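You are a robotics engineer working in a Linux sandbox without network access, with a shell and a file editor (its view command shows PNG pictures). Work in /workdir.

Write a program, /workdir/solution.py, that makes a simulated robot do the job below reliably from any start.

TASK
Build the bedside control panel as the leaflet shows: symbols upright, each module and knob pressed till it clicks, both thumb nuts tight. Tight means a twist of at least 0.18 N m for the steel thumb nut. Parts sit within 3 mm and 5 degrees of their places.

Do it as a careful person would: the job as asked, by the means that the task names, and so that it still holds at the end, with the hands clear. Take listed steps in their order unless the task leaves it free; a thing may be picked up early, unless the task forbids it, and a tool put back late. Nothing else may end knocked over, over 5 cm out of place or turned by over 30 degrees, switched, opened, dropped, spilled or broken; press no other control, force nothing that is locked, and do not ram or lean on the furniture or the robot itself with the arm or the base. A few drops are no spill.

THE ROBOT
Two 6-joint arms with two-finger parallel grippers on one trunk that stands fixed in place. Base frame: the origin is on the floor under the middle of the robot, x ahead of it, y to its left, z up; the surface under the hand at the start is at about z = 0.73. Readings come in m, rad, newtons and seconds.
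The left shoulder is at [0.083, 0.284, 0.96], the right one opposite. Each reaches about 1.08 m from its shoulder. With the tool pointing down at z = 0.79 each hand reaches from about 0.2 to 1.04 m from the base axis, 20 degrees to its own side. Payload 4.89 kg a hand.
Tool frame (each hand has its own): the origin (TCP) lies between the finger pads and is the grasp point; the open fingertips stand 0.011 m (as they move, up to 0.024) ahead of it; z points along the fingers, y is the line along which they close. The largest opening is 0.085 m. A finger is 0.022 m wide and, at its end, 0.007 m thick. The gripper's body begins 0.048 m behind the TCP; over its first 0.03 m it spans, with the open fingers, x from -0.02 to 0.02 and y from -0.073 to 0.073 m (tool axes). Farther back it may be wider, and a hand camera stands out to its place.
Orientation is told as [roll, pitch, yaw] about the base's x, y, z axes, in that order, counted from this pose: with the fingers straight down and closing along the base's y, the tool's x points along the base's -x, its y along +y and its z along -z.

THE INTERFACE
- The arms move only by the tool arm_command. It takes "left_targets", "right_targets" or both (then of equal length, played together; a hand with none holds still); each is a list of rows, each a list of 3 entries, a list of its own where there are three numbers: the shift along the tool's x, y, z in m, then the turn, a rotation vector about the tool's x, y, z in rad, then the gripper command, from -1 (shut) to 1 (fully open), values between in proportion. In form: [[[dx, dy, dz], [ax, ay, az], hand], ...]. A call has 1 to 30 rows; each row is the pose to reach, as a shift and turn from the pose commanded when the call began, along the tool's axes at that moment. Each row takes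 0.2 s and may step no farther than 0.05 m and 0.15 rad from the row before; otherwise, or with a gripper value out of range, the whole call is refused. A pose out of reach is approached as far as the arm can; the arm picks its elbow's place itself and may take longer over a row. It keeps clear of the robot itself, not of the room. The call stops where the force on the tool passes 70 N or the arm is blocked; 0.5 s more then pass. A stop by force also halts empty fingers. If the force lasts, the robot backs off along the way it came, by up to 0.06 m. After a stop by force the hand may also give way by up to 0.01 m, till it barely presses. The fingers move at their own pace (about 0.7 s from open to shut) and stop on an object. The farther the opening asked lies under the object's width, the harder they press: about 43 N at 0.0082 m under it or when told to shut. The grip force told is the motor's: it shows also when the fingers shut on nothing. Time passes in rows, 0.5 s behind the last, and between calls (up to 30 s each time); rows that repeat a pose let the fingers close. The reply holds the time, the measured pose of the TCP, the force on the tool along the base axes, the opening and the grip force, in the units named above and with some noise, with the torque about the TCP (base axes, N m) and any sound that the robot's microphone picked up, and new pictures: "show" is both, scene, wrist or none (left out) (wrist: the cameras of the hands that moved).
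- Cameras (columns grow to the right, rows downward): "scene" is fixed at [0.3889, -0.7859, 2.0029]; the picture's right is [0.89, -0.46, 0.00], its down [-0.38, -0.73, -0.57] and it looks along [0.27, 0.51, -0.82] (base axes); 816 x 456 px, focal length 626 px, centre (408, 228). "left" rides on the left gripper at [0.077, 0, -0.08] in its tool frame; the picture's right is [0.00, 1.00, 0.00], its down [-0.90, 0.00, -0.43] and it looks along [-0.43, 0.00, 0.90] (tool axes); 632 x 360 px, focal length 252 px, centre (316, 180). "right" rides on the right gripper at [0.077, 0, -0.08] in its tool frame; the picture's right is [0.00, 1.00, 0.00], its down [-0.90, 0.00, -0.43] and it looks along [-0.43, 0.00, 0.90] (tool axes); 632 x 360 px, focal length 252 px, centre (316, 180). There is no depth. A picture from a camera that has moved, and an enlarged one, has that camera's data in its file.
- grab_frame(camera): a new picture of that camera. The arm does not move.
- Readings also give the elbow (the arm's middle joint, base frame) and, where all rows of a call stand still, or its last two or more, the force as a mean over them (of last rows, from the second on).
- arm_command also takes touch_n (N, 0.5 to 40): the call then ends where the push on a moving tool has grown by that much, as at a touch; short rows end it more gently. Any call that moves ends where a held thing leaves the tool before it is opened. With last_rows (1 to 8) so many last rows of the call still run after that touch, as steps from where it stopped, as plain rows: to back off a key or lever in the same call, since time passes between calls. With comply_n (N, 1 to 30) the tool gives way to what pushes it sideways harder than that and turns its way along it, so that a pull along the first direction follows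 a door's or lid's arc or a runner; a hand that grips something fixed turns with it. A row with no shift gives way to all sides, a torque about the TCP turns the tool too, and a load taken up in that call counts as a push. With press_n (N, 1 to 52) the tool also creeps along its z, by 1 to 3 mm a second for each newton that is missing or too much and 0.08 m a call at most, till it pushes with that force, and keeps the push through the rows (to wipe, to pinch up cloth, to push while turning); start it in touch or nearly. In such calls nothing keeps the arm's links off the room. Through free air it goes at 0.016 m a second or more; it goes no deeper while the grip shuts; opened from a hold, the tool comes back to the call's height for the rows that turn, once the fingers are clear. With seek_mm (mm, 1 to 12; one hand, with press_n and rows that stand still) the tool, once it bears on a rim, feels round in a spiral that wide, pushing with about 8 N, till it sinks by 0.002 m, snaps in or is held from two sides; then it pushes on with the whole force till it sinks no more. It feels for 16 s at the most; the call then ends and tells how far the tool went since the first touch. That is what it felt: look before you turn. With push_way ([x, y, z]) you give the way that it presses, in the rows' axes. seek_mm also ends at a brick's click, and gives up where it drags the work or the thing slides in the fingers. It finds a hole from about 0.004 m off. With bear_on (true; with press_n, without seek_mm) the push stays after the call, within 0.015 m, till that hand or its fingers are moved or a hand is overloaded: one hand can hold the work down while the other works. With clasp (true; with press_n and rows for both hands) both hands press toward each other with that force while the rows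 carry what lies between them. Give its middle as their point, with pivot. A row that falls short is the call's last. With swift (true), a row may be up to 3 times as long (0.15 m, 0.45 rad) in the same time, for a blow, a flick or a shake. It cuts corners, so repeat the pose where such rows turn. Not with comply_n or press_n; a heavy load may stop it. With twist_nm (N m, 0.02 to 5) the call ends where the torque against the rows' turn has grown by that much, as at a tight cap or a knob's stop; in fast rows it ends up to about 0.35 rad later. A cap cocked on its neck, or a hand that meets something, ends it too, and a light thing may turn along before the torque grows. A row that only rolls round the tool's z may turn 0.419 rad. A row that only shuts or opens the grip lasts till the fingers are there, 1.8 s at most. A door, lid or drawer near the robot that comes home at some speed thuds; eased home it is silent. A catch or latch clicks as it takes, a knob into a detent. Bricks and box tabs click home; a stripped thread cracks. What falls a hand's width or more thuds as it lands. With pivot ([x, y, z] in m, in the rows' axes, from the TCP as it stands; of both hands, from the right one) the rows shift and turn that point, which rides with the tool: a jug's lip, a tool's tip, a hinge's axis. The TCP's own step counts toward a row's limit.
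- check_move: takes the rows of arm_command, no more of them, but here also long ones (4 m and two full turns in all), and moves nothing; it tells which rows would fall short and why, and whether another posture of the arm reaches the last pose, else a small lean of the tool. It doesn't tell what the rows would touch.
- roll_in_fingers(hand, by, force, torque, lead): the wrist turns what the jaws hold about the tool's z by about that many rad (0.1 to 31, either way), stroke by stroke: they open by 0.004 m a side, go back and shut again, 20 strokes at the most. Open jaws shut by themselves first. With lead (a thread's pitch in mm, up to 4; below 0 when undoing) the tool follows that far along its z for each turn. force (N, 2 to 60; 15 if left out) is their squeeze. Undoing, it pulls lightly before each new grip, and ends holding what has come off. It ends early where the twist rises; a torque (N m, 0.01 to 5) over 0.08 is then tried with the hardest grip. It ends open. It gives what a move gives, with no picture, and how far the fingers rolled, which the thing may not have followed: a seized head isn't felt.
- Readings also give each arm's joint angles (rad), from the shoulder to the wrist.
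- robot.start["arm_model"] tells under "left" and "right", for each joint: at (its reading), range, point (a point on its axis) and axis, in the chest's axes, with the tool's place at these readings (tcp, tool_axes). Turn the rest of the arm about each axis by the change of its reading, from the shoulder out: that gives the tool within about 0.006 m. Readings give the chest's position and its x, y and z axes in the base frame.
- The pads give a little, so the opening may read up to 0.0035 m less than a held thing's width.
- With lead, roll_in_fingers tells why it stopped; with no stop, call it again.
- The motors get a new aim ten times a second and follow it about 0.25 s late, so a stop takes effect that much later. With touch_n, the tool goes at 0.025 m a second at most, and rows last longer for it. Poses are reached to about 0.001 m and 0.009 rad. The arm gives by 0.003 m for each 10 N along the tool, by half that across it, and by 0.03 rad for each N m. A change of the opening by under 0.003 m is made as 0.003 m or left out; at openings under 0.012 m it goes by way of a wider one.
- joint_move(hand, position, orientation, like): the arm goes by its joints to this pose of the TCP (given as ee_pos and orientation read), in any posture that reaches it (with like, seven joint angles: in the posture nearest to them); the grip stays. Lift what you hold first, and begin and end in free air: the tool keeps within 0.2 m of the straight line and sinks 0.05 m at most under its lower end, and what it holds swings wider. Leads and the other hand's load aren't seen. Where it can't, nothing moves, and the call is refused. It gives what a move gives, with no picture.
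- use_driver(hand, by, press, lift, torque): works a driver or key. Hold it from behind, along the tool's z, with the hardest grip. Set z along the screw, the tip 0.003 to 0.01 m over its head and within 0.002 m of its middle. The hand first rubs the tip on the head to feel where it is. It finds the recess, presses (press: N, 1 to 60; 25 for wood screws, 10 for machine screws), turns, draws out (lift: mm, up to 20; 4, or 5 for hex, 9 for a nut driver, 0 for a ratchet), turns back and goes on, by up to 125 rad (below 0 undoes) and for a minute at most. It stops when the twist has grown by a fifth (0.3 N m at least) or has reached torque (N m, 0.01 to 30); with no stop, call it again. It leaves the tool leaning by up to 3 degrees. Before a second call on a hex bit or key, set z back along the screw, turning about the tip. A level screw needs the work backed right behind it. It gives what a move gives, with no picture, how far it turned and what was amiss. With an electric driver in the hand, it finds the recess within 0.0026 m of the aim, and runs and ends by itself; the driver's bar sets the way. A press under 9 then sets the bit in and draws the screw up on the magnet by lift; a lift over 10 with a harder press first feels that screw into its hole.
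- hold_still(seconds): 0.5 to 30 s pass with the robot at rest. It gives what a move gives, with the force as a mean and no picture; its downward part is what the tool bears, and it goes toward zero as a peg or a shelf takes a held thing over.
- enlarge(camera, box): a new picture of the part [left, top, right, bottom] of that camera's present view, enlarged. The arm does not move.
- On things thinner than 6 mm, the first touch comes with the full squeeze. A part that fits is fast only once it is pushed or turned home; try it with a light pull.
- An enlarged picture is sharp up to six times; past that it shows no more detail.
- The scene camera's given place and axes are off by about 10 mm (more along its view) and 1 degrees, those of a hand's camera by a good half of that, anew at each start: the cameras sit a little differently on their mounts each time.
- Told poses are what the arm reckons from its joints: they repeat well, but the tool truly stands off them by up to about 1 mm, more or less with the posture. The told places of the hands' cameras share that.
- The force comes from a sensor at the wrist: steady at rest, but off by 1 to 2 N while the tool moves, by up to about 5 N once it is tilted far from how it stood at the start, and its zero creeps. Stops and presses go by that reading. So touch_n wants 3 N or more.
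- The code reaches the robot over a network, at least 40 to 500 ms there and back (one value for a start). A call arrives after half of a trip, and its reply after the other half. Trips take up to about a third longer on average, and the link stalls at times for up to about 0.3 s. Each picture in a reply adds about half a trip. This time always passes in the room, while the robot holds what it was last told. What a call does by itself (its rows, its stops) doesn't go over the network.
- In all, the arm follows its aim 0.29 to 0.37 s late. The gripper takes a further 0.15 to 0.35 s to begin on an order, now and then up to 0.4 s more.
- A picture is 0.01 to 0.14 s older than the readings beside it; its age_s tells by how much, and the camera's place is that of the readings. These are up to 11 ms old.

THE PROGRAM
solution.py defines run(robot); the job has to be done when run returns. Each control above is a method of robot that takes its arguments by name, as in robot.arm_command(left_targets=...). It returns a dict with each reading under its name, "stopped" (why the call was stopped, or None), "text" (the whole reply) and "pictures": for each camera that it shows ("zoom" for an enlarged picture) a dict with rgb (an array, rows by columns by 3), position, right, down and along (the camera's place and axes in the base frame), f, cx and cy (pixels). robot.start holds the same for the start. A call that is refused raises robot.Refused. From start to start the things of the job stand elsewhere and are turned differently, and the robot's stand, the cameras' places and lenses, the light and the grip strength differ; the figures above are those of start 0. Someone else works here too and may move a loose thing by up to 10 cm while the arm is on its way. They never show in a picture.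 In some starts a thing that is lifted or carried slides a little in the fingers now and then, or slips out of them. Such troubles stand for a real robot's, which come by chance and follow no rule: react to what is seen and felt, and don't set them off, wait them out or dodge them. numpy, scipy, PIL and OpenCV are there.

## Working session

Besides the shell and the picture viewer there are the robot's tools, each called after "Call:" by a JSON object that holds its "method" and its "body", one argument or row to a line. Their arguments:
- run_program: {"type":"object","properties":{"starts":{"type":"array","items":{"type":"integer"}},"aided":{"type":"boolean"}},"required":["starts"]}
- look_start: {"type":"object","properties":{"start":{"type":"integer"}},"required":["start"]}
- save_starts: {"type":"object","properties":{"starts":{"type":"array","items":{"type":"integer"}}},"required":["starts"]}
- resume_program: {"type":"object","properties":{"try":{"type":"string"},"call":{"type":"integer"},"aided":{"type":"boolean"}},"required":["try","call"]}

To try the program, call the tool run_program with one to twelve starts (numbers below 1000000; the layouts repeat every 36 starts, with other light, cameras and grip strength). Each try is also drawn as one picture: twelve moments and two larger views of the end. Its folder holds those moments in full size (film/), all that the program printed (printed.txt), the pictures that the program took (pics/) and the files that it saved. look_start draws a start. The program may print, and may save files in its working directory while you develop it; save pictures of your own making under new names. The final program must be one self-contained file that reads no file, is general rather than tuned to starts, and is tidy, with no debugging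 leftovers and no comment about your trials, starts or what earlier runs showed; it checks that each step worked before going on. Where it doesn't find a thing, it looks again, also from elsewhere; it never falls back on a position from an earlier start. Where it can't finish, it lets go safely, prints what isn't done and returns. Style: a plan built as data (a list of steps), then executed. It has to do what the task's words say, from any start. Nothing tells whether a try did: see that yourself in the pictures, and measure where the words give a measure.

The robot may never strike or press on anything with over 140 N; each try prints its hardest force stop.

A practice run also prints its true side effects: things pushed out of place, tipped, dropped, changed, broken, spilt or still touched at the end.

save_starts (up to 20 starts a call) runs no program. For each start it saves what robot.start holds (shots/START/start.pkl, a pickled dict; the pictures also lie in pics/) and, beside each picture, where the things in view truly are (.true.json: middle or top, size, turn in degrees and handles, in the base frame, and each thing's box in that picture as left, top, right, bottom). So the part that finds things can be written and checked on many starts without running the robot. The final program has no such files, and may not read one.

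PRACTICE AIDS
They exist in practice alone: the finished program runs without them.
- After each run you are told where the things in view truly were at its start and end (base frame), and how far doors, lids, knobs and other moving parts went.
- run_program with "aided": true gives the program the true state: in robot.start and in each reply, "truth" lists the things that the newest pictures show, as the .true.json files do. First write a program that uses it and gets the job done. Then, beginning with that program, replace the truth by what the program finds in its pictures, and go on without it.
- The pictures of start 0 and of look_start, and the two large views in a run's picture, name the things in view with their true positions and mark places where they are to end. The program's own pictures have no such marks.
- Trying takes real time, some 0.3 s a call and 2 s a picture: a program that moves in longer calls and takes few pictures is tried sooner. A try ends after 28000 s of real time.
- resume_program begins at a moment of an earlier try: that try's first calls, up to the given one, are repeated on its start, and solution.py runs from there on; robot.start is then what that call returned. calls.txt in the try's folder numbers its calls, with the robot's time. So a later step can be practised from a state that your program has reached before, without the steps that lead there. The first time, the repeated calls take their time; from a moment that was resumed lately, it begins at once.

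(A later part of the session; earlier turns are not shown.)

View /workdir/v/m.png

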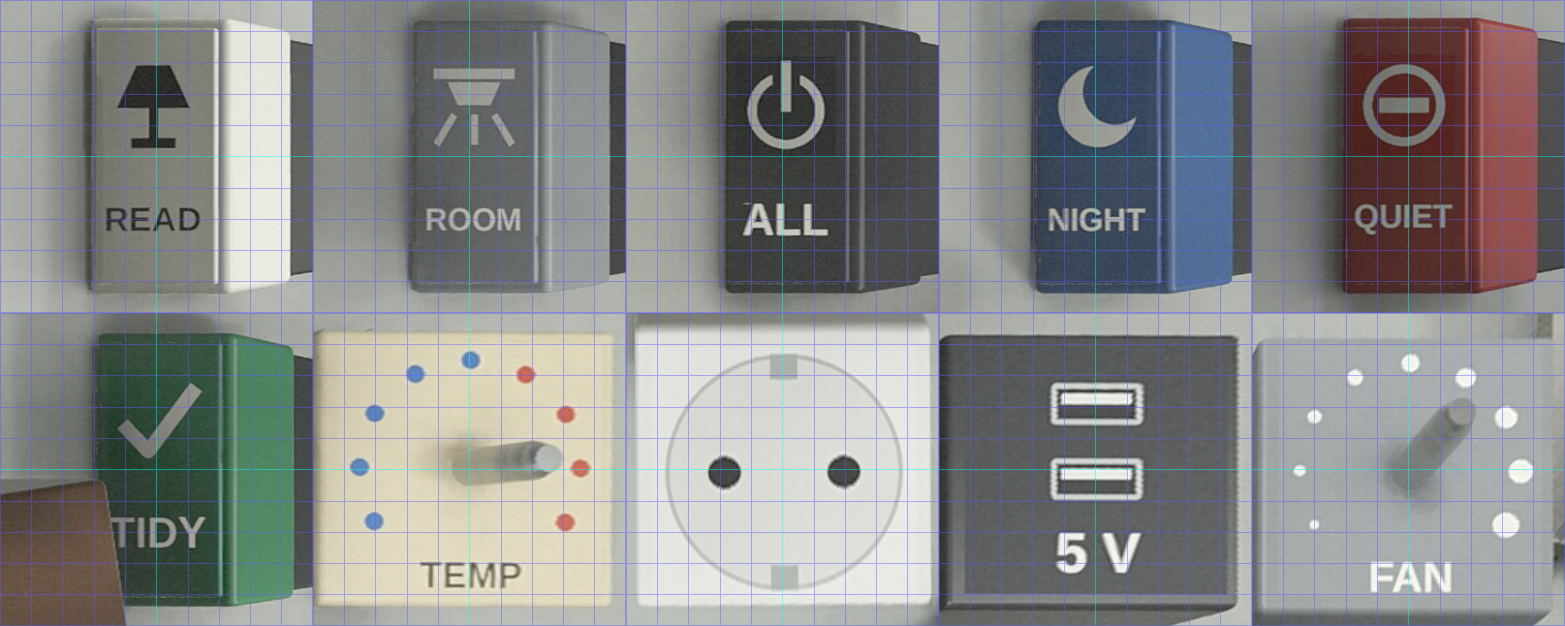

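```bash
cd /workdir; ls; ls dev runs; cat dev/l1.py
```

```text
dev
pics
runs
sheet.py
shots
solution.py
start0
tab.py
v
dev:
faces.py
fit0.py
fit1.py
geo.py
geo2.py
kin.py
l1.py
lib0.py
m22left.npy
m22right.npy
mont.py
orth.py
wall.py

runs:
002_start1
004_start1
005_start1
006_start1
007_start22
008_start22
009_start22
010_start22
011_start22
012_start22
013_start22
014_start0
014_start1
014_start26
014_start5
import numpy as np, cv2, pickle, math
from scipy.spatial.transform import Rotation as Rot
R0=np.diag([-1.,1,-1])
def rpy2R(o): return Rot.from_euler('xyz',o).as_matrix()@R0
def R2rpy(R): return Rot.from_matrix(R@R0).as_euler('xyz')
def Rz(a): return Rot.from_euler('z',a).as_matrix()
def Ry(a): return Rot.from_euler('y',a).as_matrix()
def Rx(a): return Rot.from_euler('x',a).as_matrix()
class Bot:
    def __init__(s,robot):
        s.r=robot; s.st=dict(robot.start); s.g={'left':1.,'right':1.}; s.shots=[]
    def upd(s,r):
        s.st.update({k:v for k,v in r.items()}); return r
    def pose(s,h): return np.array(s.st[h+'_ee_pos']), rpy2R(s.st[h+'_orientation'])
    def move(s,h,p=None,R=None,g=None,step=0.04,rstep=0.14,hold=0,**kw):
        p0,Ra=s.pose(h)
        p=p0 if p is None else np.array(p,float); R=Ra if R is None else R
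        if g is not None: s.g[h]=g
        d=Ra.T@(p-p0); w=Rot.from_matrix(Ra.T@R).as_rotvec()
        n=max(1,int(np.ceil(max(np.linalg.norm(d)/step,np.linalg.norm(w)/rstep))))
        if n+hold>30:
            s.move(h,(p+p0)/2,Ra@Rot.from_rotvec(w/2).as_matrix(),None,step,rstep,0,**kw)
            return s.move(h,p,R,None,step,rstep,hold,**kw)
        rows=[[(d*min(k,n)/n).tolist(),(w*min(k,n)/n).tolist(),s.g[h]] for k in range(1,n+hold+1)]
        return s.upd(s.r.arm_command(**{h+'_targets':rows},**kw))
    def snap(s,h,box=None,tag=''):
        r=s.r.grab_frame(camera=h) if box is None else s.r.enlarge(camera=h,box=[float(b) for b in box])
        pic=dict(list(r['pictures'].values())[0]); pic['tag']=tag; pic['hand']=h; pic['truth']=r.get('truth')
        if h!='scene': pic['tool']=s.pose(h); pic['joints']=s.st[h+'_joint angles']
        s.shots.append(pic); return pic
    def save(s,n='shots.pkl'): pickle.dump(s.shots,open(n,'wb'))
CAMP=np.array([0.077,0,-0.08])
def look_pose(target,dist,yaw=0.,tilt=0.):
    # camera axis through target; tilt 0: camera straight down
    R=Rz(yaw)@Ry(0.4451+tilt)@R0
    along=R@np.array([-0.4305,0,0.9025])
    return np.array(target)-along*dist-R@CAMP,R
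def proj(pic,P):
    d=np.array(P)-pic['position']; z=d@pic['along']
    return np.stack([pic['cx']+pic['f']*(d@pic['right'])/z,pic['cy']+pic['f']*(d@pic['down'])/z],-1)
def zbox(c,k): return [c[0]-316/k,c[1]-180/k,c[0]+316/k,c[1]+180/k]
UPPER,FORE,OFFSET,LINK,TOOL=0.425,0.392,0.1333,0.1,0.242
def ik(h,p,R):
    s=1 if h=='right' else -1
    b=np.array([0.06,-0.42*s,0.96]); t=R[:,2]
    W=np.array(p)-TOOL*t-b; r=math.hypot(W[0],W[1])
    if r<OFFSET+0.05: return None
    phi=math.atan2(W[1],W[0])-s*math.asin(OFFSET/r)
    e=np.array([math.cos(phi),math.sin(phi),0]); n=np.array([-e[1],e[0],0])
    c5=s*(t@n)
    if abs(c5)>0.98: return None
    q5=math.acos(c5); u=np.cross(t,n)/math.sin(q5)
    a=(W-LINK*u)@e; z=(W-LINK*u)[2]; d=math.hypot(a,z)
    c3=(d*d-UPPER**2-FORE**2)/(2*UPPER*FORE)
    if abs(c3)>1: return None
    q3=math.acos(c3); q1=math.atan2(a,z)-math.atan2(FORE*math.sin(q3),UPPER+FORE*c3)
    q4=q1+q3-math.atan2(-u[2],u@e)
    q6=s*math.atan2(np.cross(-u,R[:,0])@t,-u@R[:,0])
    return np.array([s*phi,q1,0,q3,q4,q5,q6]),d
def tip(w): return 0.0105+math.sqrt(0.05715**2-(w/2-0.0049)**2)-0.043
def G(w): return float(np.clip(w/0.085*2-1,-1,1))
def say(tag,r,h='right'):
    print(tag,r.get('clock'),r.get(h+'_ee_pos'),r.get(h+'_ft_force'),r.get(h+'_torque'),r.get(h+'_width'),r.get(h+'_gripper_force'),[l for l in r['text'].split('\n') if not l.startswith(('left_','right_','chest','clock','right joints','left joints','stops so far'))])
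def both(b,T,hold=2,**kw):
    D={}
    for h,(p,R) in T.items():
        p0,Ra=b.pose(h); D[h]=(Ra.T@(np.array(p)-p0),Rot.from_matrix(Ra.T@R).as_rotvec())
    n=max(1,max(int(np.ceil(max(np.linalg.norm(d)/.048,np.linalg.norm(w)/.145))) for d,w in D.values()))
    r=b.upd(b.r.arm_command(**{h+'_targets':[[(d*min(k,n)/n).tolist(),(w*min(k,n)/n).tolist(),b.g[h]] for k in range(1,n+hold+1)] for h,(d,w) in D.items()},**kw))
    for h,pic in r.get('pictures',{}).items():
        pic=dict(pic); pic.update(hand=h,tag='survey',tool=b.pose(h),width=r[h+'_width']); b.shots.append(pic)
    return r
```

```bash
cd /workdir; cat dev/fit0.py; echo ------; cat dev/fit1.py; echo -----; cat dev/mont.py; echo ----; cat dev/orth.py; echo ----; cat tab.py; echo; tail -n 45 solution.py
```

```text
import sys; sys.path.insert(0,'/workdir/dev')
from l1 import *
from scipy.optimize import least_squares
from scipy.ndimage import map_coordinates
class View:
    def __init__(s,pic):
        s.pic=pic; A=np.stack([pic['right'],pic['down'],pic['along']],1); s.A=Rot.from_matrix(A).as_matrix(); s.p=np.array(pic['position'])
        s.f=pic['f']; s.c=np.array([pic['cx'],pic['cy']]); s.rgb=pic['rgb']; s.g=cv2.GaussianBlur(pic['rgb'].astype(np.float32).mean(2),(0,0),0.7)
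    def cam(s,m): return s.p+s.A@m[:3], s.A@Rot.from_rotvec(m[3:6]).as_matrix()
    def proj(s,P,m):
        p,A=s.cam(m); d=(P-p)@A; x=d[...,:2]/d[...,2:]
        if len(m)>6: x=x*(1+m[6]+m[7]*(x**2).sum(-1,keepdims=True))
        return s.c+s.f*x-0.5
def search(g,u,n,rad,pol=1,thr=4):
    k=np.arange(-rad,rad+0.01,0.5); xy=u[:,None]+k[None,:,None]*n[:,None]
    v=map_coordinates(g,[xy[...,1],xy[...,0]],order=1,mode='nearest')
    d=(v[:,2:]-v[:,:-2]); d=np.abs(d) if pol==0 else d*pol
    i=np.clip(d.argmax(1),1,d.shape[1]-2); r=np.arange(len(u))
    a,b,c=d[r,i-1],d[r,i],d[r,i+1]
    off=k[1:-1][i]+0.5*np.clip(0.5*(a-c)/np.minimum(a-2*b+c,-1e-6),-1,1)
    ok=(b>thr)&(u[:,0]>rad)&(u[:,1]>rad)&(u[:,0]<g.shape[1]-rad-1)&(u[:,1]<g.shape[0]-rad-1)
    return off,ok
def rect(cx,cy,hx,hy,z,n=5,m=0.75):
    t=np.linspace(-m,m,n); o=np.ones(n); P=[];N=[]
    for (x,y,nx,ny) in ((o*hx,t*hy,1,0),(-o*hx,t*hy,-1,0),(t*hx,o*hy,0,1),(t*hx,-o*hy,0,-1)):
        P.append(np.stack([cx+x,cy+y,o*z],1)); N.append(np.tile([nx,ny,0.],(n,1)))
    return np.vstack(P),np.vstack(N)
def base_model(g):
    pitch,hs,hw,yr,hy,zf=g
    L=[rect((i-3.5)*pitch,-yr,hs,hy,zf) for i in range(8)]+[rect((i-1.5)*2*pitch,yr,hw,hy,zf) for i in range(4)]
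    return np.vstack([l[0] for l in L]),np.vstack([l[1] for l in L])
def place(P,q): return P@Rz(q[2]).T+[q[0],q[1],0]
if __name__=='__main__':
    S=pickle.load(open('runs/007_start22/shots.pkl','rb'))
    for h in ('right','left'):
        V=[View(s) for s in S if s['tag']==h]
        x=np.r_[0.682,-0.068,-np.pi/2, 0.0255,0.0103,0.022,0.034,0.021,0.755, np.zeros(8)]
        for it,rad in enumerate((14,12,10,8,6,4,3,2,2)):
            obs=[]
            P,N=base_model(x[3:9]); Pw=place(P,x[:3]); Nw=N@Rz(x[2]).T
            for v in V:
                u=v.proj(Pw,x[9:]); t=v.proj(Pw+1e-3*np.cross(Nw,[0,0,1]),x[9:])-u; n=np.stack([t[:,1],-t[:,0]],1); n/=np.linalg.norm(n,axis=1,keepdims=True)
                n*=np.sign(((v.proj(Pw+1e-3*Nw,x[9:])-u)*n).sum(1))[:,None]
                off,ok=search(v.g,u,n,rad,1,8); obs.append((u+off[:,None]*n,n,ok))
            def res(y):
                Pw=place(base_model(y[3:9])[0],y[:3])
                return np.concatenate([((v.proj(Pw,y[9:])-o[0])*o[1]).sum(1)[o[2]] for v,o in zip(V,obs)]+[y[15:]*(1e5 if it<6 else 1)])
            r=least_squares(res,x,loss='cauchy',f_scale=max(0.5,rad/6),x_scale=1e-3); x=r.x
            if it in (5,8): print(h,it,np.round(x[:9]*1000,2),np.round(x[9:]*1000,2),np.median(np.abs(r.fun)),len(r.fun))
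        np.save(f'dev/m22{h}.npy',x)
        # per view shift
        for v,o in zip(V,obs):
            P=base_model(x[3:9])[0]
            rr=least_squares(lambda y:((v.proj(place(P,x[:3]+[y[0],y[1],y[3]])+[0,0,y[2]],x[9:])-o[0])*o[1]).sum(1)[o[2]],np.zeros(4),loss='cauchy',f_scale=.3,x_scale=1e-3)
            print(np.round(rr.x*1000,2),round(np.median(np.abs(rr.fun)),3))
------
from fit0 import *
UP=np.array([0,0,1.])
def box(w,l,z0,z1,r=0,x=0,y=0): return (np.array([[-w,-l],[w,-l],[w,l],[-w,l]])/2+[x,y],z0,z1,r)
def disc(d,z0,z1,r=0,x=0,y=0,n=32):
    a=np.arange(n)*2*np.pi/n; return (np.stack([np.cos(a),np.sin(a)],1)*d/2/math.cos(math.pi/n)+[x,y],z0,z1,r)
class Solid:
    def __init__(s,prisms,k=8):
        P=[];A=[];B=[];Rr=[];Sm=[];s.planes=[];Id=[]
        for j,(o,z0,z1,r) in enumerate(prisms):
            o3=np.c_[o,np.zeros(len(o))]; t=np.roll(o3,-1,0)-o3; n=np.cross(t,UP); n/=np.linalg.norm(n,axis=1,keepdims=True)
            rnd=len(o)>4
            s.planes.append((np.vstack([n,UP,-UP]),np.r_[(n*o3).sum(1),z1,-z0]))
            for i in range(len(o)):
                for f in ([.5] if rnd else np.linspace(.12,.88,k)):
                    for z,nz in ((z0,-UP),(z1,UP)):
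                        P.append(o3[i]+f*t[i]+z*UP);A.append(n[i]);B.append(nz);Rr.append(r);Sm.append(False);Id.append(j)
                for f in np.linspace(.2,.8,4):
                    P.append(o3[i]+(z0+f*(z1-z0))*UP);A.append(n[i-1]);B.append(n[i]);Rr.append(0 if rnd else r);Sm.append(rnd);Id.append(j)
        s.A=np.array(A);s.B=np.array(B);s.r=np.array(Rr)[:,None];s.sm=np.array(Sm);s.id=np.array(Id)
        s.P=np.array(P)-s.r*(s.A+s.B); s.T=np.cross(s.A,s.B); s.T/=np.linalg.norm(s.T,axis=1,keepdims=True)
    def pts(s,cam):
        v=cam-s.P; a=(s.A*v).sum(1,keepdims=True); b=(s.B*v).sum(1,keepdims=True); sil=(a>0)!=(b>0)
        m=np.where(sil,np.abs(b)*s.A+np.abs(a)*s.B,s.A+s.B); m/=np.linalg.norm(m,axis=1,keepdims=True)
        return s.P+s.r*m,sil[:,0],((a>0)&(b>0))[:,0]&~s.sm
    def hidden(s,P,cam):
        h=np.zeros(len(P),bool)
        for j,(n,d) in enumerate(s.planes):
            a=P@n.T-d; b=(cam-P)@n.T; t=-a/np.where(np.abs(b)<1e-9,1e-9,b)
            lo=np.where(b<0,t,0).max(1); hi=np.where(b>=0,t,1).min(1)
            h|=(hi>lo+1e-4)&(s.id!=j)
        return h
def fit(views,mounts,make,x,pose,rads=(16,12,8,5,3,3),crease=False,draw=None):
    x=np.array(x,float)
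    for rad in rads:
        obs=[]; so=make(x)
        for i,(v,m) in enumerate(zip(views,mounts)):
            R,t=pose(x,i); cam=R.T@(v.cam(m)[0]-t); P,sil,cr=so.pts(cam); k=(sil|(cr&crease))&~so.hidden(P,cam)
            u=v.proj(P@R.T+t,m); tt=v.proj((P+1e-3*so.T)@R.T+t,m)-u; n=np.stack([tt[:,1],-tt[:,0]],1); n/=np.linalg.norm(n,axis=1,keepdims=True)
            off,ok=search(v.g,u,n,rad,0,2); obs.append((u+off[:,None]*n,n,ok&k,cam,u))
        def res(y):
            so=make(y); out=[]
            for i,(v,m,o) in enumerate(zip(views,mounts,obs)):
                R,t=pose(y,i); out.append(((v.proj(so.pts(o[3])[0]@R.T+t,m)-o[0])*o[1]).sum(1)[o[2]])
            return np.concatenate(out+[(y-x)*100])
        r=least_squares(res,x,loss='cauchy',f_scale=max(0.6,rad/5),x_scale=1e-3,max_nfev=6); x=r.x
    if draw is not None:
        for v,o in zip(views,obs):
            im=v.rgb.copy()
            for u in o[4][o[2]]: cv2.circle(im,(int(u[0]*16),int(u[1]*16)),20,(255,0,255),-1,cv2.LINE_AA,4)
            draw.append(im)
    return x,np.median(np.abs(r.fun))
-----
import sys,pickle,cv2,numpy as np
def mont(ims,cols,out,scale=1.0):
    ims=list(ims)
    h=max(i.shape[0] for i in ims); w=max(i.shape[1] for i in ims)
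    ims=[np.pad(i,((0,h-i.shape[0]),(0,w-i.shape[1]),(0,0))) for i in ims]
    while len(ims)%cols: ims.append(np.zeros_like(ims[0]))
    m=np.vstack([np.hstack(ims[i:i+cols]) for i in range(0,len(ims),cols)])
    if scale!=1: m=cv2.resize(m,None,fx=scale,fy=scale,interpolation=cv2.INTER_AREA)
    cv2.imwrite(out,m[:,:,::-1])
if __name__=='__main__':
    S=pickle.load(open(sys.argv[1],'rb'))
    idx=eval(sys.argv[2]); ims=[]
    for i in idx:
        im=S[i]['rgb'].copy(); cv2.putText(im,str(i)+' '+str(S[i].get('tag','')),(5,20),0,0.6,(255,255,0),2); ims.append(im)
    mont(ims,int(sys.argv[3]),'/workdir/v/m.png',float(sys.argv[4]) if len(sys.argv)>4 else 1)
----
from fit0 import *
from mont import mont
ims=[]
for st in (0,1,5,26):
    S=pickle.load(open(f'/workdir/runs/014_start{st}/shots.pkl','rb'))
    y,x=np.meshgrid(np.arange(0.85,-0.75,-.002),np.arange(1.3,0.25,-.002)); P=np.stack([x,y,x*0+0.73],-1)
    acc=np.zeros(P.shape,np.uint8); best=np.full(x.shape,9.)
    for s in S:
        v=View(s); u=v.proj(P,np.zeros(6)).astype(np.float32); im=cv2.remap(v.rgb,u[...,0],u[...,1],cv2.INTER_LINEAR)
        d=np.linalg.norm(P-v.p,axis=-1); ok=(u[...,0]>0)&(u[...,0]<631)&(u[...,1]>0)&((u[...,1]<222)|((abs(u[...,0]-316)<85)&(u[...,1]<359)))&((P-v.p)@v.A[:,2]>0)&(d<best)
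        acc[ok]=im[ok]; best[ok]=d[ok]
    for k in np.arange(-0.7,0.85,.1): cv2.putText(acc,'%.1f'%k,(int((0.85-k)/.002)-12,520),0,.4,(255,255,0)); cv2.line(acc,(int((0.85-k)/.002),500),(int((0.85-k)/.002),508),(255,255,0))
    for k in np.arange(0.3,1.3,.1): cv2.putText(acc,'-%.1f'%k,(0,int((1.3-k)/.002)+4),0,.4,(255,255,0))
    ims.append(acc)
mont(ims,2,'/workdir/v/m.png')
----
import json, numpy as np, pickle
def truth(s):
    out={}
    for c in ('scene','left','right'):
        for t in json.load(open(f'shots/{s}/pics/000_{c}.true.json'))['things']:
            out[(t['name'],tuple(t['centre']))]=t
    return list(out.values())
if __name__=='__main__':
    allp={}
    for s in range(36):
        T=truth(s)
        d=pickle.load(open(f'shots/{s}/start.pkl','rb'))
        b=[t for t in T if 'base' in t['name']]
        p=[t for t in T if 'plate' in t['name']]
        print(s,len(T),'base',[(t['centre'],t['yaw']) for t in b],'plate',[(t['centre'][:2],t['yaw'],t['tilt']) for t in p],'tilts',''.join(str(int(t['tilt']//90)) for t in T if 'switch' in t['name']),''.join(str(int(t['tilt']//90)) for t in T if 'module' in t['name']),''.join(str(int(t['tilt']//90)) for t in T if 'knob' in t['name']), 'cam',np.round(d['pictures']['scene']['position'],2), d['pictures']['left']['f'], d['pictures']['right']['f'], d['chest position'][2])
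        for t in T: allp.setdefault(t['name'],[]).append(t['centre'])
    for k,v in allp.items():
        v=np.array(v); print(k,len(v),v.min(0),v.max(0))

    R=Rz(yaw)@Ry(0.4451+tilt)@R0
    along=R@np.array([-0.4305,0,0.9025])
    return np.array(target)-along*dist-R@CAMP,R
def proj(pic,P):
    d=np.array(P)-pic['position']; z=d@pic['along']
    return np.stack([pic['cx']+pic['f']*(d@pic['right'])/z,pic['cy']+pic['f']*(d@pic['down'])/z],-1)
def zbox(c,k): return [c[0]-316/k,c[1]-180/k,c[0]+316/k,c[1]+180/k]
UPPER,FORE,OFFSET,LINK,TOOL=0.425,0.392,0.1333,0.1,0.242
def ik(h,p,R):
    s=1 if h=='right' else -1
    b=np.array([0.06,-0.42*s,0.96]); t=R[:,2]
    W=np.array(p)-TOOL*t-b; r=math.hypot(W[0],W[1])
    if r<OFFSET+0.05: return None
    phi=math.atan2(W[1],W[0])-s*math.asin(OFFSET/r)
    e=np.array([math.cos(phi),math.sin(phi),0]); n=np.array([-e[1],e[0],0])
    c5=s*(t@n)
    if abs(c5)>0.98: return None
    q5=math.acos(c5); u=np.cross(t,n)/math.sin(q5)
    a=(W-LINK*u)@e; z=(W-LINK*u)[2]; d=math.hypot(a,z)
    c3=(d*d-UPPER**2-FORE**2)/(2*UPPER*FORE)
    if abs(c3)>1: return None
    q3=math.acos(c3); q1=math.atan2(a,z)-math.atan2(FORE*math.sin(q3),UPPER+FORE*c3)
    q4=q1+q3-math.atan2(-u[2],u@e)
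    q6=s*math.atan2(np.cross(-u,R[:,0])@t,-u@R[:,0])
    return np.array([s*phi,q1,0,q3,q4,q5,q6]),d
def tip(w): return 0.0105+math.sqrt(0.05715**2-(w/2-0.0049)**2)-0.043
def G(w): return float(np.clip(w/0.085*2-1,-1,1))
def say(tag,r,h='right'):
    print(tag,r.get('clock'),r.get(h+'_ee_pos'),r.get(h+'_ft_force'),r.get(h+'_torque'),r.get(h+'_width'),r.get(h+'_gripper_force'),[l for l in r['text'].split('\n') if not l.startswith(('left_','right_','chest','clock','right joints','left joints','stops so far'))])
def both(b,T,hold=2,**kw):
    D={}
    for h,(p,R) in T.items():
        p0,Ra=b.pose(h); D[h]=(Ra.T@(np.array(p)-p0),Rot.from_matrix(Ra.T@R).as_rotvec())
    n=max(1,max(int(np.ceil(max(np.linalg.norm(d)/.048,np.linalg.norm(w)/.145))) for d,w in D.values()))
    r=b.upd(b.r.arm_command(**{h+'_targets':[[(d*min(k,n)/n).tolist(),(w*min(k,n)/n).tolist(),b.g[h]] for k in range(1,n+hold+1)] for h,(d,w) in D.items()},**kw))
    for h,pic in r.get('pictures',{}).items():
        pic=dict(pic); pic.update(hand=h,tag='survey',tool=b.pose(h),width=r[h+'_width']); b.shots.append(pic)
    return r
def run(robot):
    b=Bot(robot)
    for x,lean,yl,yr in ((0.44,0,0.38,-0.07),(0.44,0,0.12,-0.40),(0.64,0,0.12,-0.40),(0.64,0,0.38,-0.07),(0.84,-0.15,0.38,-0.07),(0.84,-0.15,0.12,-0.40)):
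        R=Ry(lean)@R0
        r=both(b,{'left':([x,yl,1.0],R),'right':([x,yr,1.0],R)},show='wrist')
        if r['stopped']: print(r['stopped'])
    b.save()
```

```bash
cd /workdir; python3 dev/orth.py; python3 tab.py | cut -c1-220; cat runs/014_start0/printed.txt | head; ls runs/014_start0 runs/014_start0/pics | head -50
```

```text
0 16 base [([0.675, -0.075, 0.752], -113.0)] plate [([0.834, -0.457], 3.0, 0)] tilts 11111111 0000 00 cam [ 0.39 -0.79  2.  ] 251.9 251.9 0.9599
1 16 base [([0.867, 0.001, 0.752], -98.0)] plate [([0.936, -0.365], -130.0, 0)] tilts 11111111 0000 00 cam [0.55 0.05 2.  ] 251.9 251.9 0.9601
2 16 base [([0.605, -0.001, 0.752], 8.0)] plate [([0.871, -0.474], 128.0, 0)] tilts 11111111 0000 00 cam [ 0.09 -1.2   1.6 ] 251.9 251.9 0.96
3 16 base [([0.745, -0.009, 0.752], -96.0)] plate [([0.785, -0.391], 84.0, 0)] tilts 11111111 0000 00 cam [ 0.35 -0.02  1.84] 251.9 251.9 0.96
4 16 base [([0.565, -0.102, 0.752], -166.0)] plate [([0.692, -0.415], 122.0, 0)] tilts 11111111 0000 00 cam [ 0.39 -0.87  1.42] 251.9 251.9 0.9601
5 16 base [([0.87, -0.023, 0.752], -172.0)] plate [([0.759, -0.43], -36.0, 0)] tilts 11111101 0000 00 cam [ 0.59 -0.02  1.9 ] 251.9 251.9 0.9598
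6 16 base [([0.6, -0.112, 0.752], -99.0)] plate [([0.717, -0.453], -166.0, 0)] tilts 11111111 0000 00 cam [ 0.32 -0.87  1.47] 251.9 251.9 0.96
7 16 base [([0.659, -0.102, 0.752], 126.0)] plate [([0.734, -0.452], -171.0, 0)] tilts 11111111 0000 00 cam [0.52 0.1  1.87] 251.9 251.9 0.9603
8 16 base [([0.624, 0.02, 0.752], 3.0)] plate [([0.837, -0.441], -29.0, 0)] tilts 11111111 0000 00 cam [ 0.23 -0.97  1.16] 251.9 251.9 0.96
9 16 base [([0.727, -0.053, 0.752], -96.0)] plate [([0.686, -0.513], 46.0, 0)] tilts 11111111 0000 00 cam [ 0.39 -0.82  1.6 ] 251.9 251.9 0.9601
10 16 base [([0.786, -0.102, 0.752], -83.0)] plate [([0.821, -0.45], 161.0, 0)] tilts 11111111 0000 00 cam [ 0.51 -0.67  1.68] 251.9 251.9 0.9599
11 16 base [([0.782, -0.018, 0.752], -90.0)] plate [([0.866, -0.41], 64.0, 0)] tilts 11111111 0000 00 cam [0.54 0.21 1.89] 251.9 251.9 0.96
12 16 base [([0.782, -0.068, 0.752], -90.0)] plate [([0.865, -0.469], 177.0, 0)] tilts 11111111 0000 00 cam [ 0.23 -0.07  2.18] 251.9 251.9 0.9601
13 16 base [([0.629, -0.081, 0.752], -49.0)] plate [([0.522, -0.429], -172.0, 0)] tilts 11111111 0000 00 cam [0.23 0.06 1.8 ] 251.9 251.9 0.9599
14 16 base [([0.534, -0.025, 0.752], 173.0)] plate [([0.577, -0.404], -115.0, 0)] tilts 11111111 0000 00 cam [0.16 0.37 1.71] 251.9 251.9 0.9601
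15 16 base [([0.62, -0.01, 0.752], -2.0)] plate [([0.621, -0.387], 172.0, 0)] tilts 11111111 0000 00 cam [0.26 0.09 1.81] 251.9 251.9 0.9601
16 16 base [([0.64, -0.066, 0.752], 42.0)] plate [([0.799, -0.425], 166.0, 0)] tilts 11111111 0000 00 cam [ 0.43 -0.79  1.48] 251.9 251.9 0.96
17 16 base [([0.732, -0.067, 0.752], -90.0)] plate [([0.782, -0.43], -132.0, 0)] tilts 11110111 0000 00 cam [ 0.25 -0.23  2.18] 251.9 251.9 0.9599
18 16 base [([0.563, -0.084, 0.752], -90.0)] plate [([0.697, -0.465], 157.0, 0)] tilts 11111111 0000 00 cam [ 0.01 -0.83  1.47] 251.9 251.9 0.9599
19 16 base [([0.785, -0.06, 0.752], -89.0)] plate [([0.665, -0.437], -171.0, 0)] tilts 11111111 0000 00 cam [ 0.54 -0.82  1.43] 251.9 251.9 0.96
20 16 base [([0.682, -0.068, 0.752], -90.0)] plate [([0.903, -0.459], -54.0, 0)] tilts 11111111 0000 00 cam [ 0.17 -0.77  2.1 ] 251.9 251.9 0.96
21 16 base [([0.534, -0.058, 0.752], 6.0)] plate [([0.664, -0.469], -29.0, 0)] tilts 11111111 0000 00 cam [ 0.26 -0.94  1.48] 251.9 251.9 0.96
22 16 base [([0.682, -0.068, 0.752], -90.0)] plate [([0.734, -0.472], -34.0, 0)] tilts 11111111 0000 00 cam [ 0.09 -0.11  2.2 ] 251.9 251.9 0.9599
23 16 base [([0.679, 0.017, 0.752], 96.0)] plate [([0.669, -0.391], 19.0, 0)] tilts 11111111 0000 00 cam [0.45 0.52 1.69] 251.9 251.9 0.96
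24 16 base [([0.782, -0.068, 0.752], -90.0)] plate [([0.828, -0.43], -74.0, 0)] tilts 11111111 0000 00 cam [ 0.5  -0.93  1.46] 251.9 251.9 0.96
25 16 base [([0.682, -0.068, 0.752], -90.0)] plate [([0.721, -0.471], -148.0, 0)] tilts 11111111 0000 00 cam [ 0.3  -0.8   1.56] 251.9 251.9 0.9599
26 16 base [([0.723, -0.077, 0.752], 179.0)] plate [([0.823, -0.387], -172.0, 0)] tilts 11111111 0000 00 cam [ 0.46 -0.82  1.39] 251.9 251.9 0.96
27 16 base [([0.605, -0.061, 0.752], 87.0)] plate [([0.772, -0.436], -165.0, 0)] tilts 11111111 0000 00 cam [ 0.32 -0.73  1.54] 251.9 251.9 0.9601
28 16 base [([0.745, -0.089, 0.752], 94.0)] plate [([0.619, -0.463], -141.0, 0)] tilts 11111111 0000 00 cam [0.2  0.38 1.7 ] 251.9 251.9 0.9599
29 16 base [([0.571, 0.004, 0.752], -57.0)] plate [([0.903, -0.344], -166.0, 0)] tilts 11111111 0000 00 cam [ 0.46 -0.56  1.75] 251.9 251.9 0.96
30 16 base [([0.676, 0.002, 0.752], -32.0)] plate [([0.886, -0.438], 82.0, 0)] tilts 11111111 0000 00 cam [ 0.48 -0.91  1.51] 251.9 251.9 0.96
31 16 base [([0.645, -0.073, 0.752], 179.0)] plate [([0.813, -0.462], -147.0, 0)] tilts 11111111 0000 00 cam [ 0.18 -0.85  1.48] 251.9 251.9 0.9601
32 16 base [([0.781, -0.121, 0.752], -4.0)] plate [([0.617, -0.468], -55.0, 0)] tilts 11111111 0000 00 cam [ 0.51 -0.88  1.55] 251.9 251.9 0.9601
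33 16 base [([0.671, -0.083, 0.752], -87.0)] plate [([0.839, -0.392], -3.0, 0)] tilts 11111111 0000 00 cam [0.4  0.28 1.86] 251.9 251.9 0.9599
34 16 base [([0.678, -0.077, 0.752], -94.0)] plate [([0.879, -0.424], 1.0, 0)] tilts 11111111 0000 00 cam [0.29 0.47 1.76] 251.9 251.9 0.9601
35 16 base [([0.768, -0.074, 0.752], 173.0)] plate [([0.758, -0.439], -180.0, 0)] tilts 11111111 0000 00 cam [0.52 0.1  1.81] 251.9 251.9 0.9601
bedside panel base 36 [ 0.534 -0.121  0.752] [0.87  0.02  0.752]
face plate 36 [ 0.522 -0.513  0.743] [ 0.936 -0.344  0.743]
reading lamp switch 72 [ 0.435 -0.172  0.741] [1.002 0.432 0.741]
ceiling light switch 72 [ 0.371 -0.229  0.741] [1.094 0.472 0.744]
master switch 36 [0.556 0.044 0.741] [1.021 0.466 0.741]
night light switch 36 [ 0.472 -0.131  0.741] [1.027 0.513 0.741]
privacy switch 36 [ 0.541 -0.201  0.741] [1.045 0.533 0.744]
maid call switch 36 [ 0.409 -0.169  0.741] [1.039 0.447 0.741]
thermostat module 36 [0.351 0.077 0.748] [1.058 0.469 0.748]
thermostat knob 36 [ 0.417 -0.343  0.738] [0.962 0.035 0.738]
socket module 36 [ 0.5   -0.189  0.744] [1.067 0.462 0.744]
charger module 36 [0.511 0.009 0.744] [1.051 0.424 0.744]
fan speed module 36 [ 0.605 -0.25   0.748] [1.049 0.321 0.748]
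fan speed knob 36 [ 0.378 -0.344  0.738] [0.971 0.128 0.738]
runs/014_start0:
calls.txt
film
film.png
pics
printed.txt
shots.pkl
solution.py

runs/014_start0/pics:
000_left.json
000_left.png
000_right.json
000_right.png
000_scene.json
000_scene.png
001_left.json
001_left.png
001_right.json
001_right.png
002_left.json
002_left.png
002_right.json
002_right.png
004_left.json
004_left.png
004_right.json
004_right.png
005_left.json
005_left.png
005_right.json
005_right.png
006_left.json
006_left.png
006_right.json
006_right.png
008_left.json
008_left.png
008_right.json
008_right.png
```

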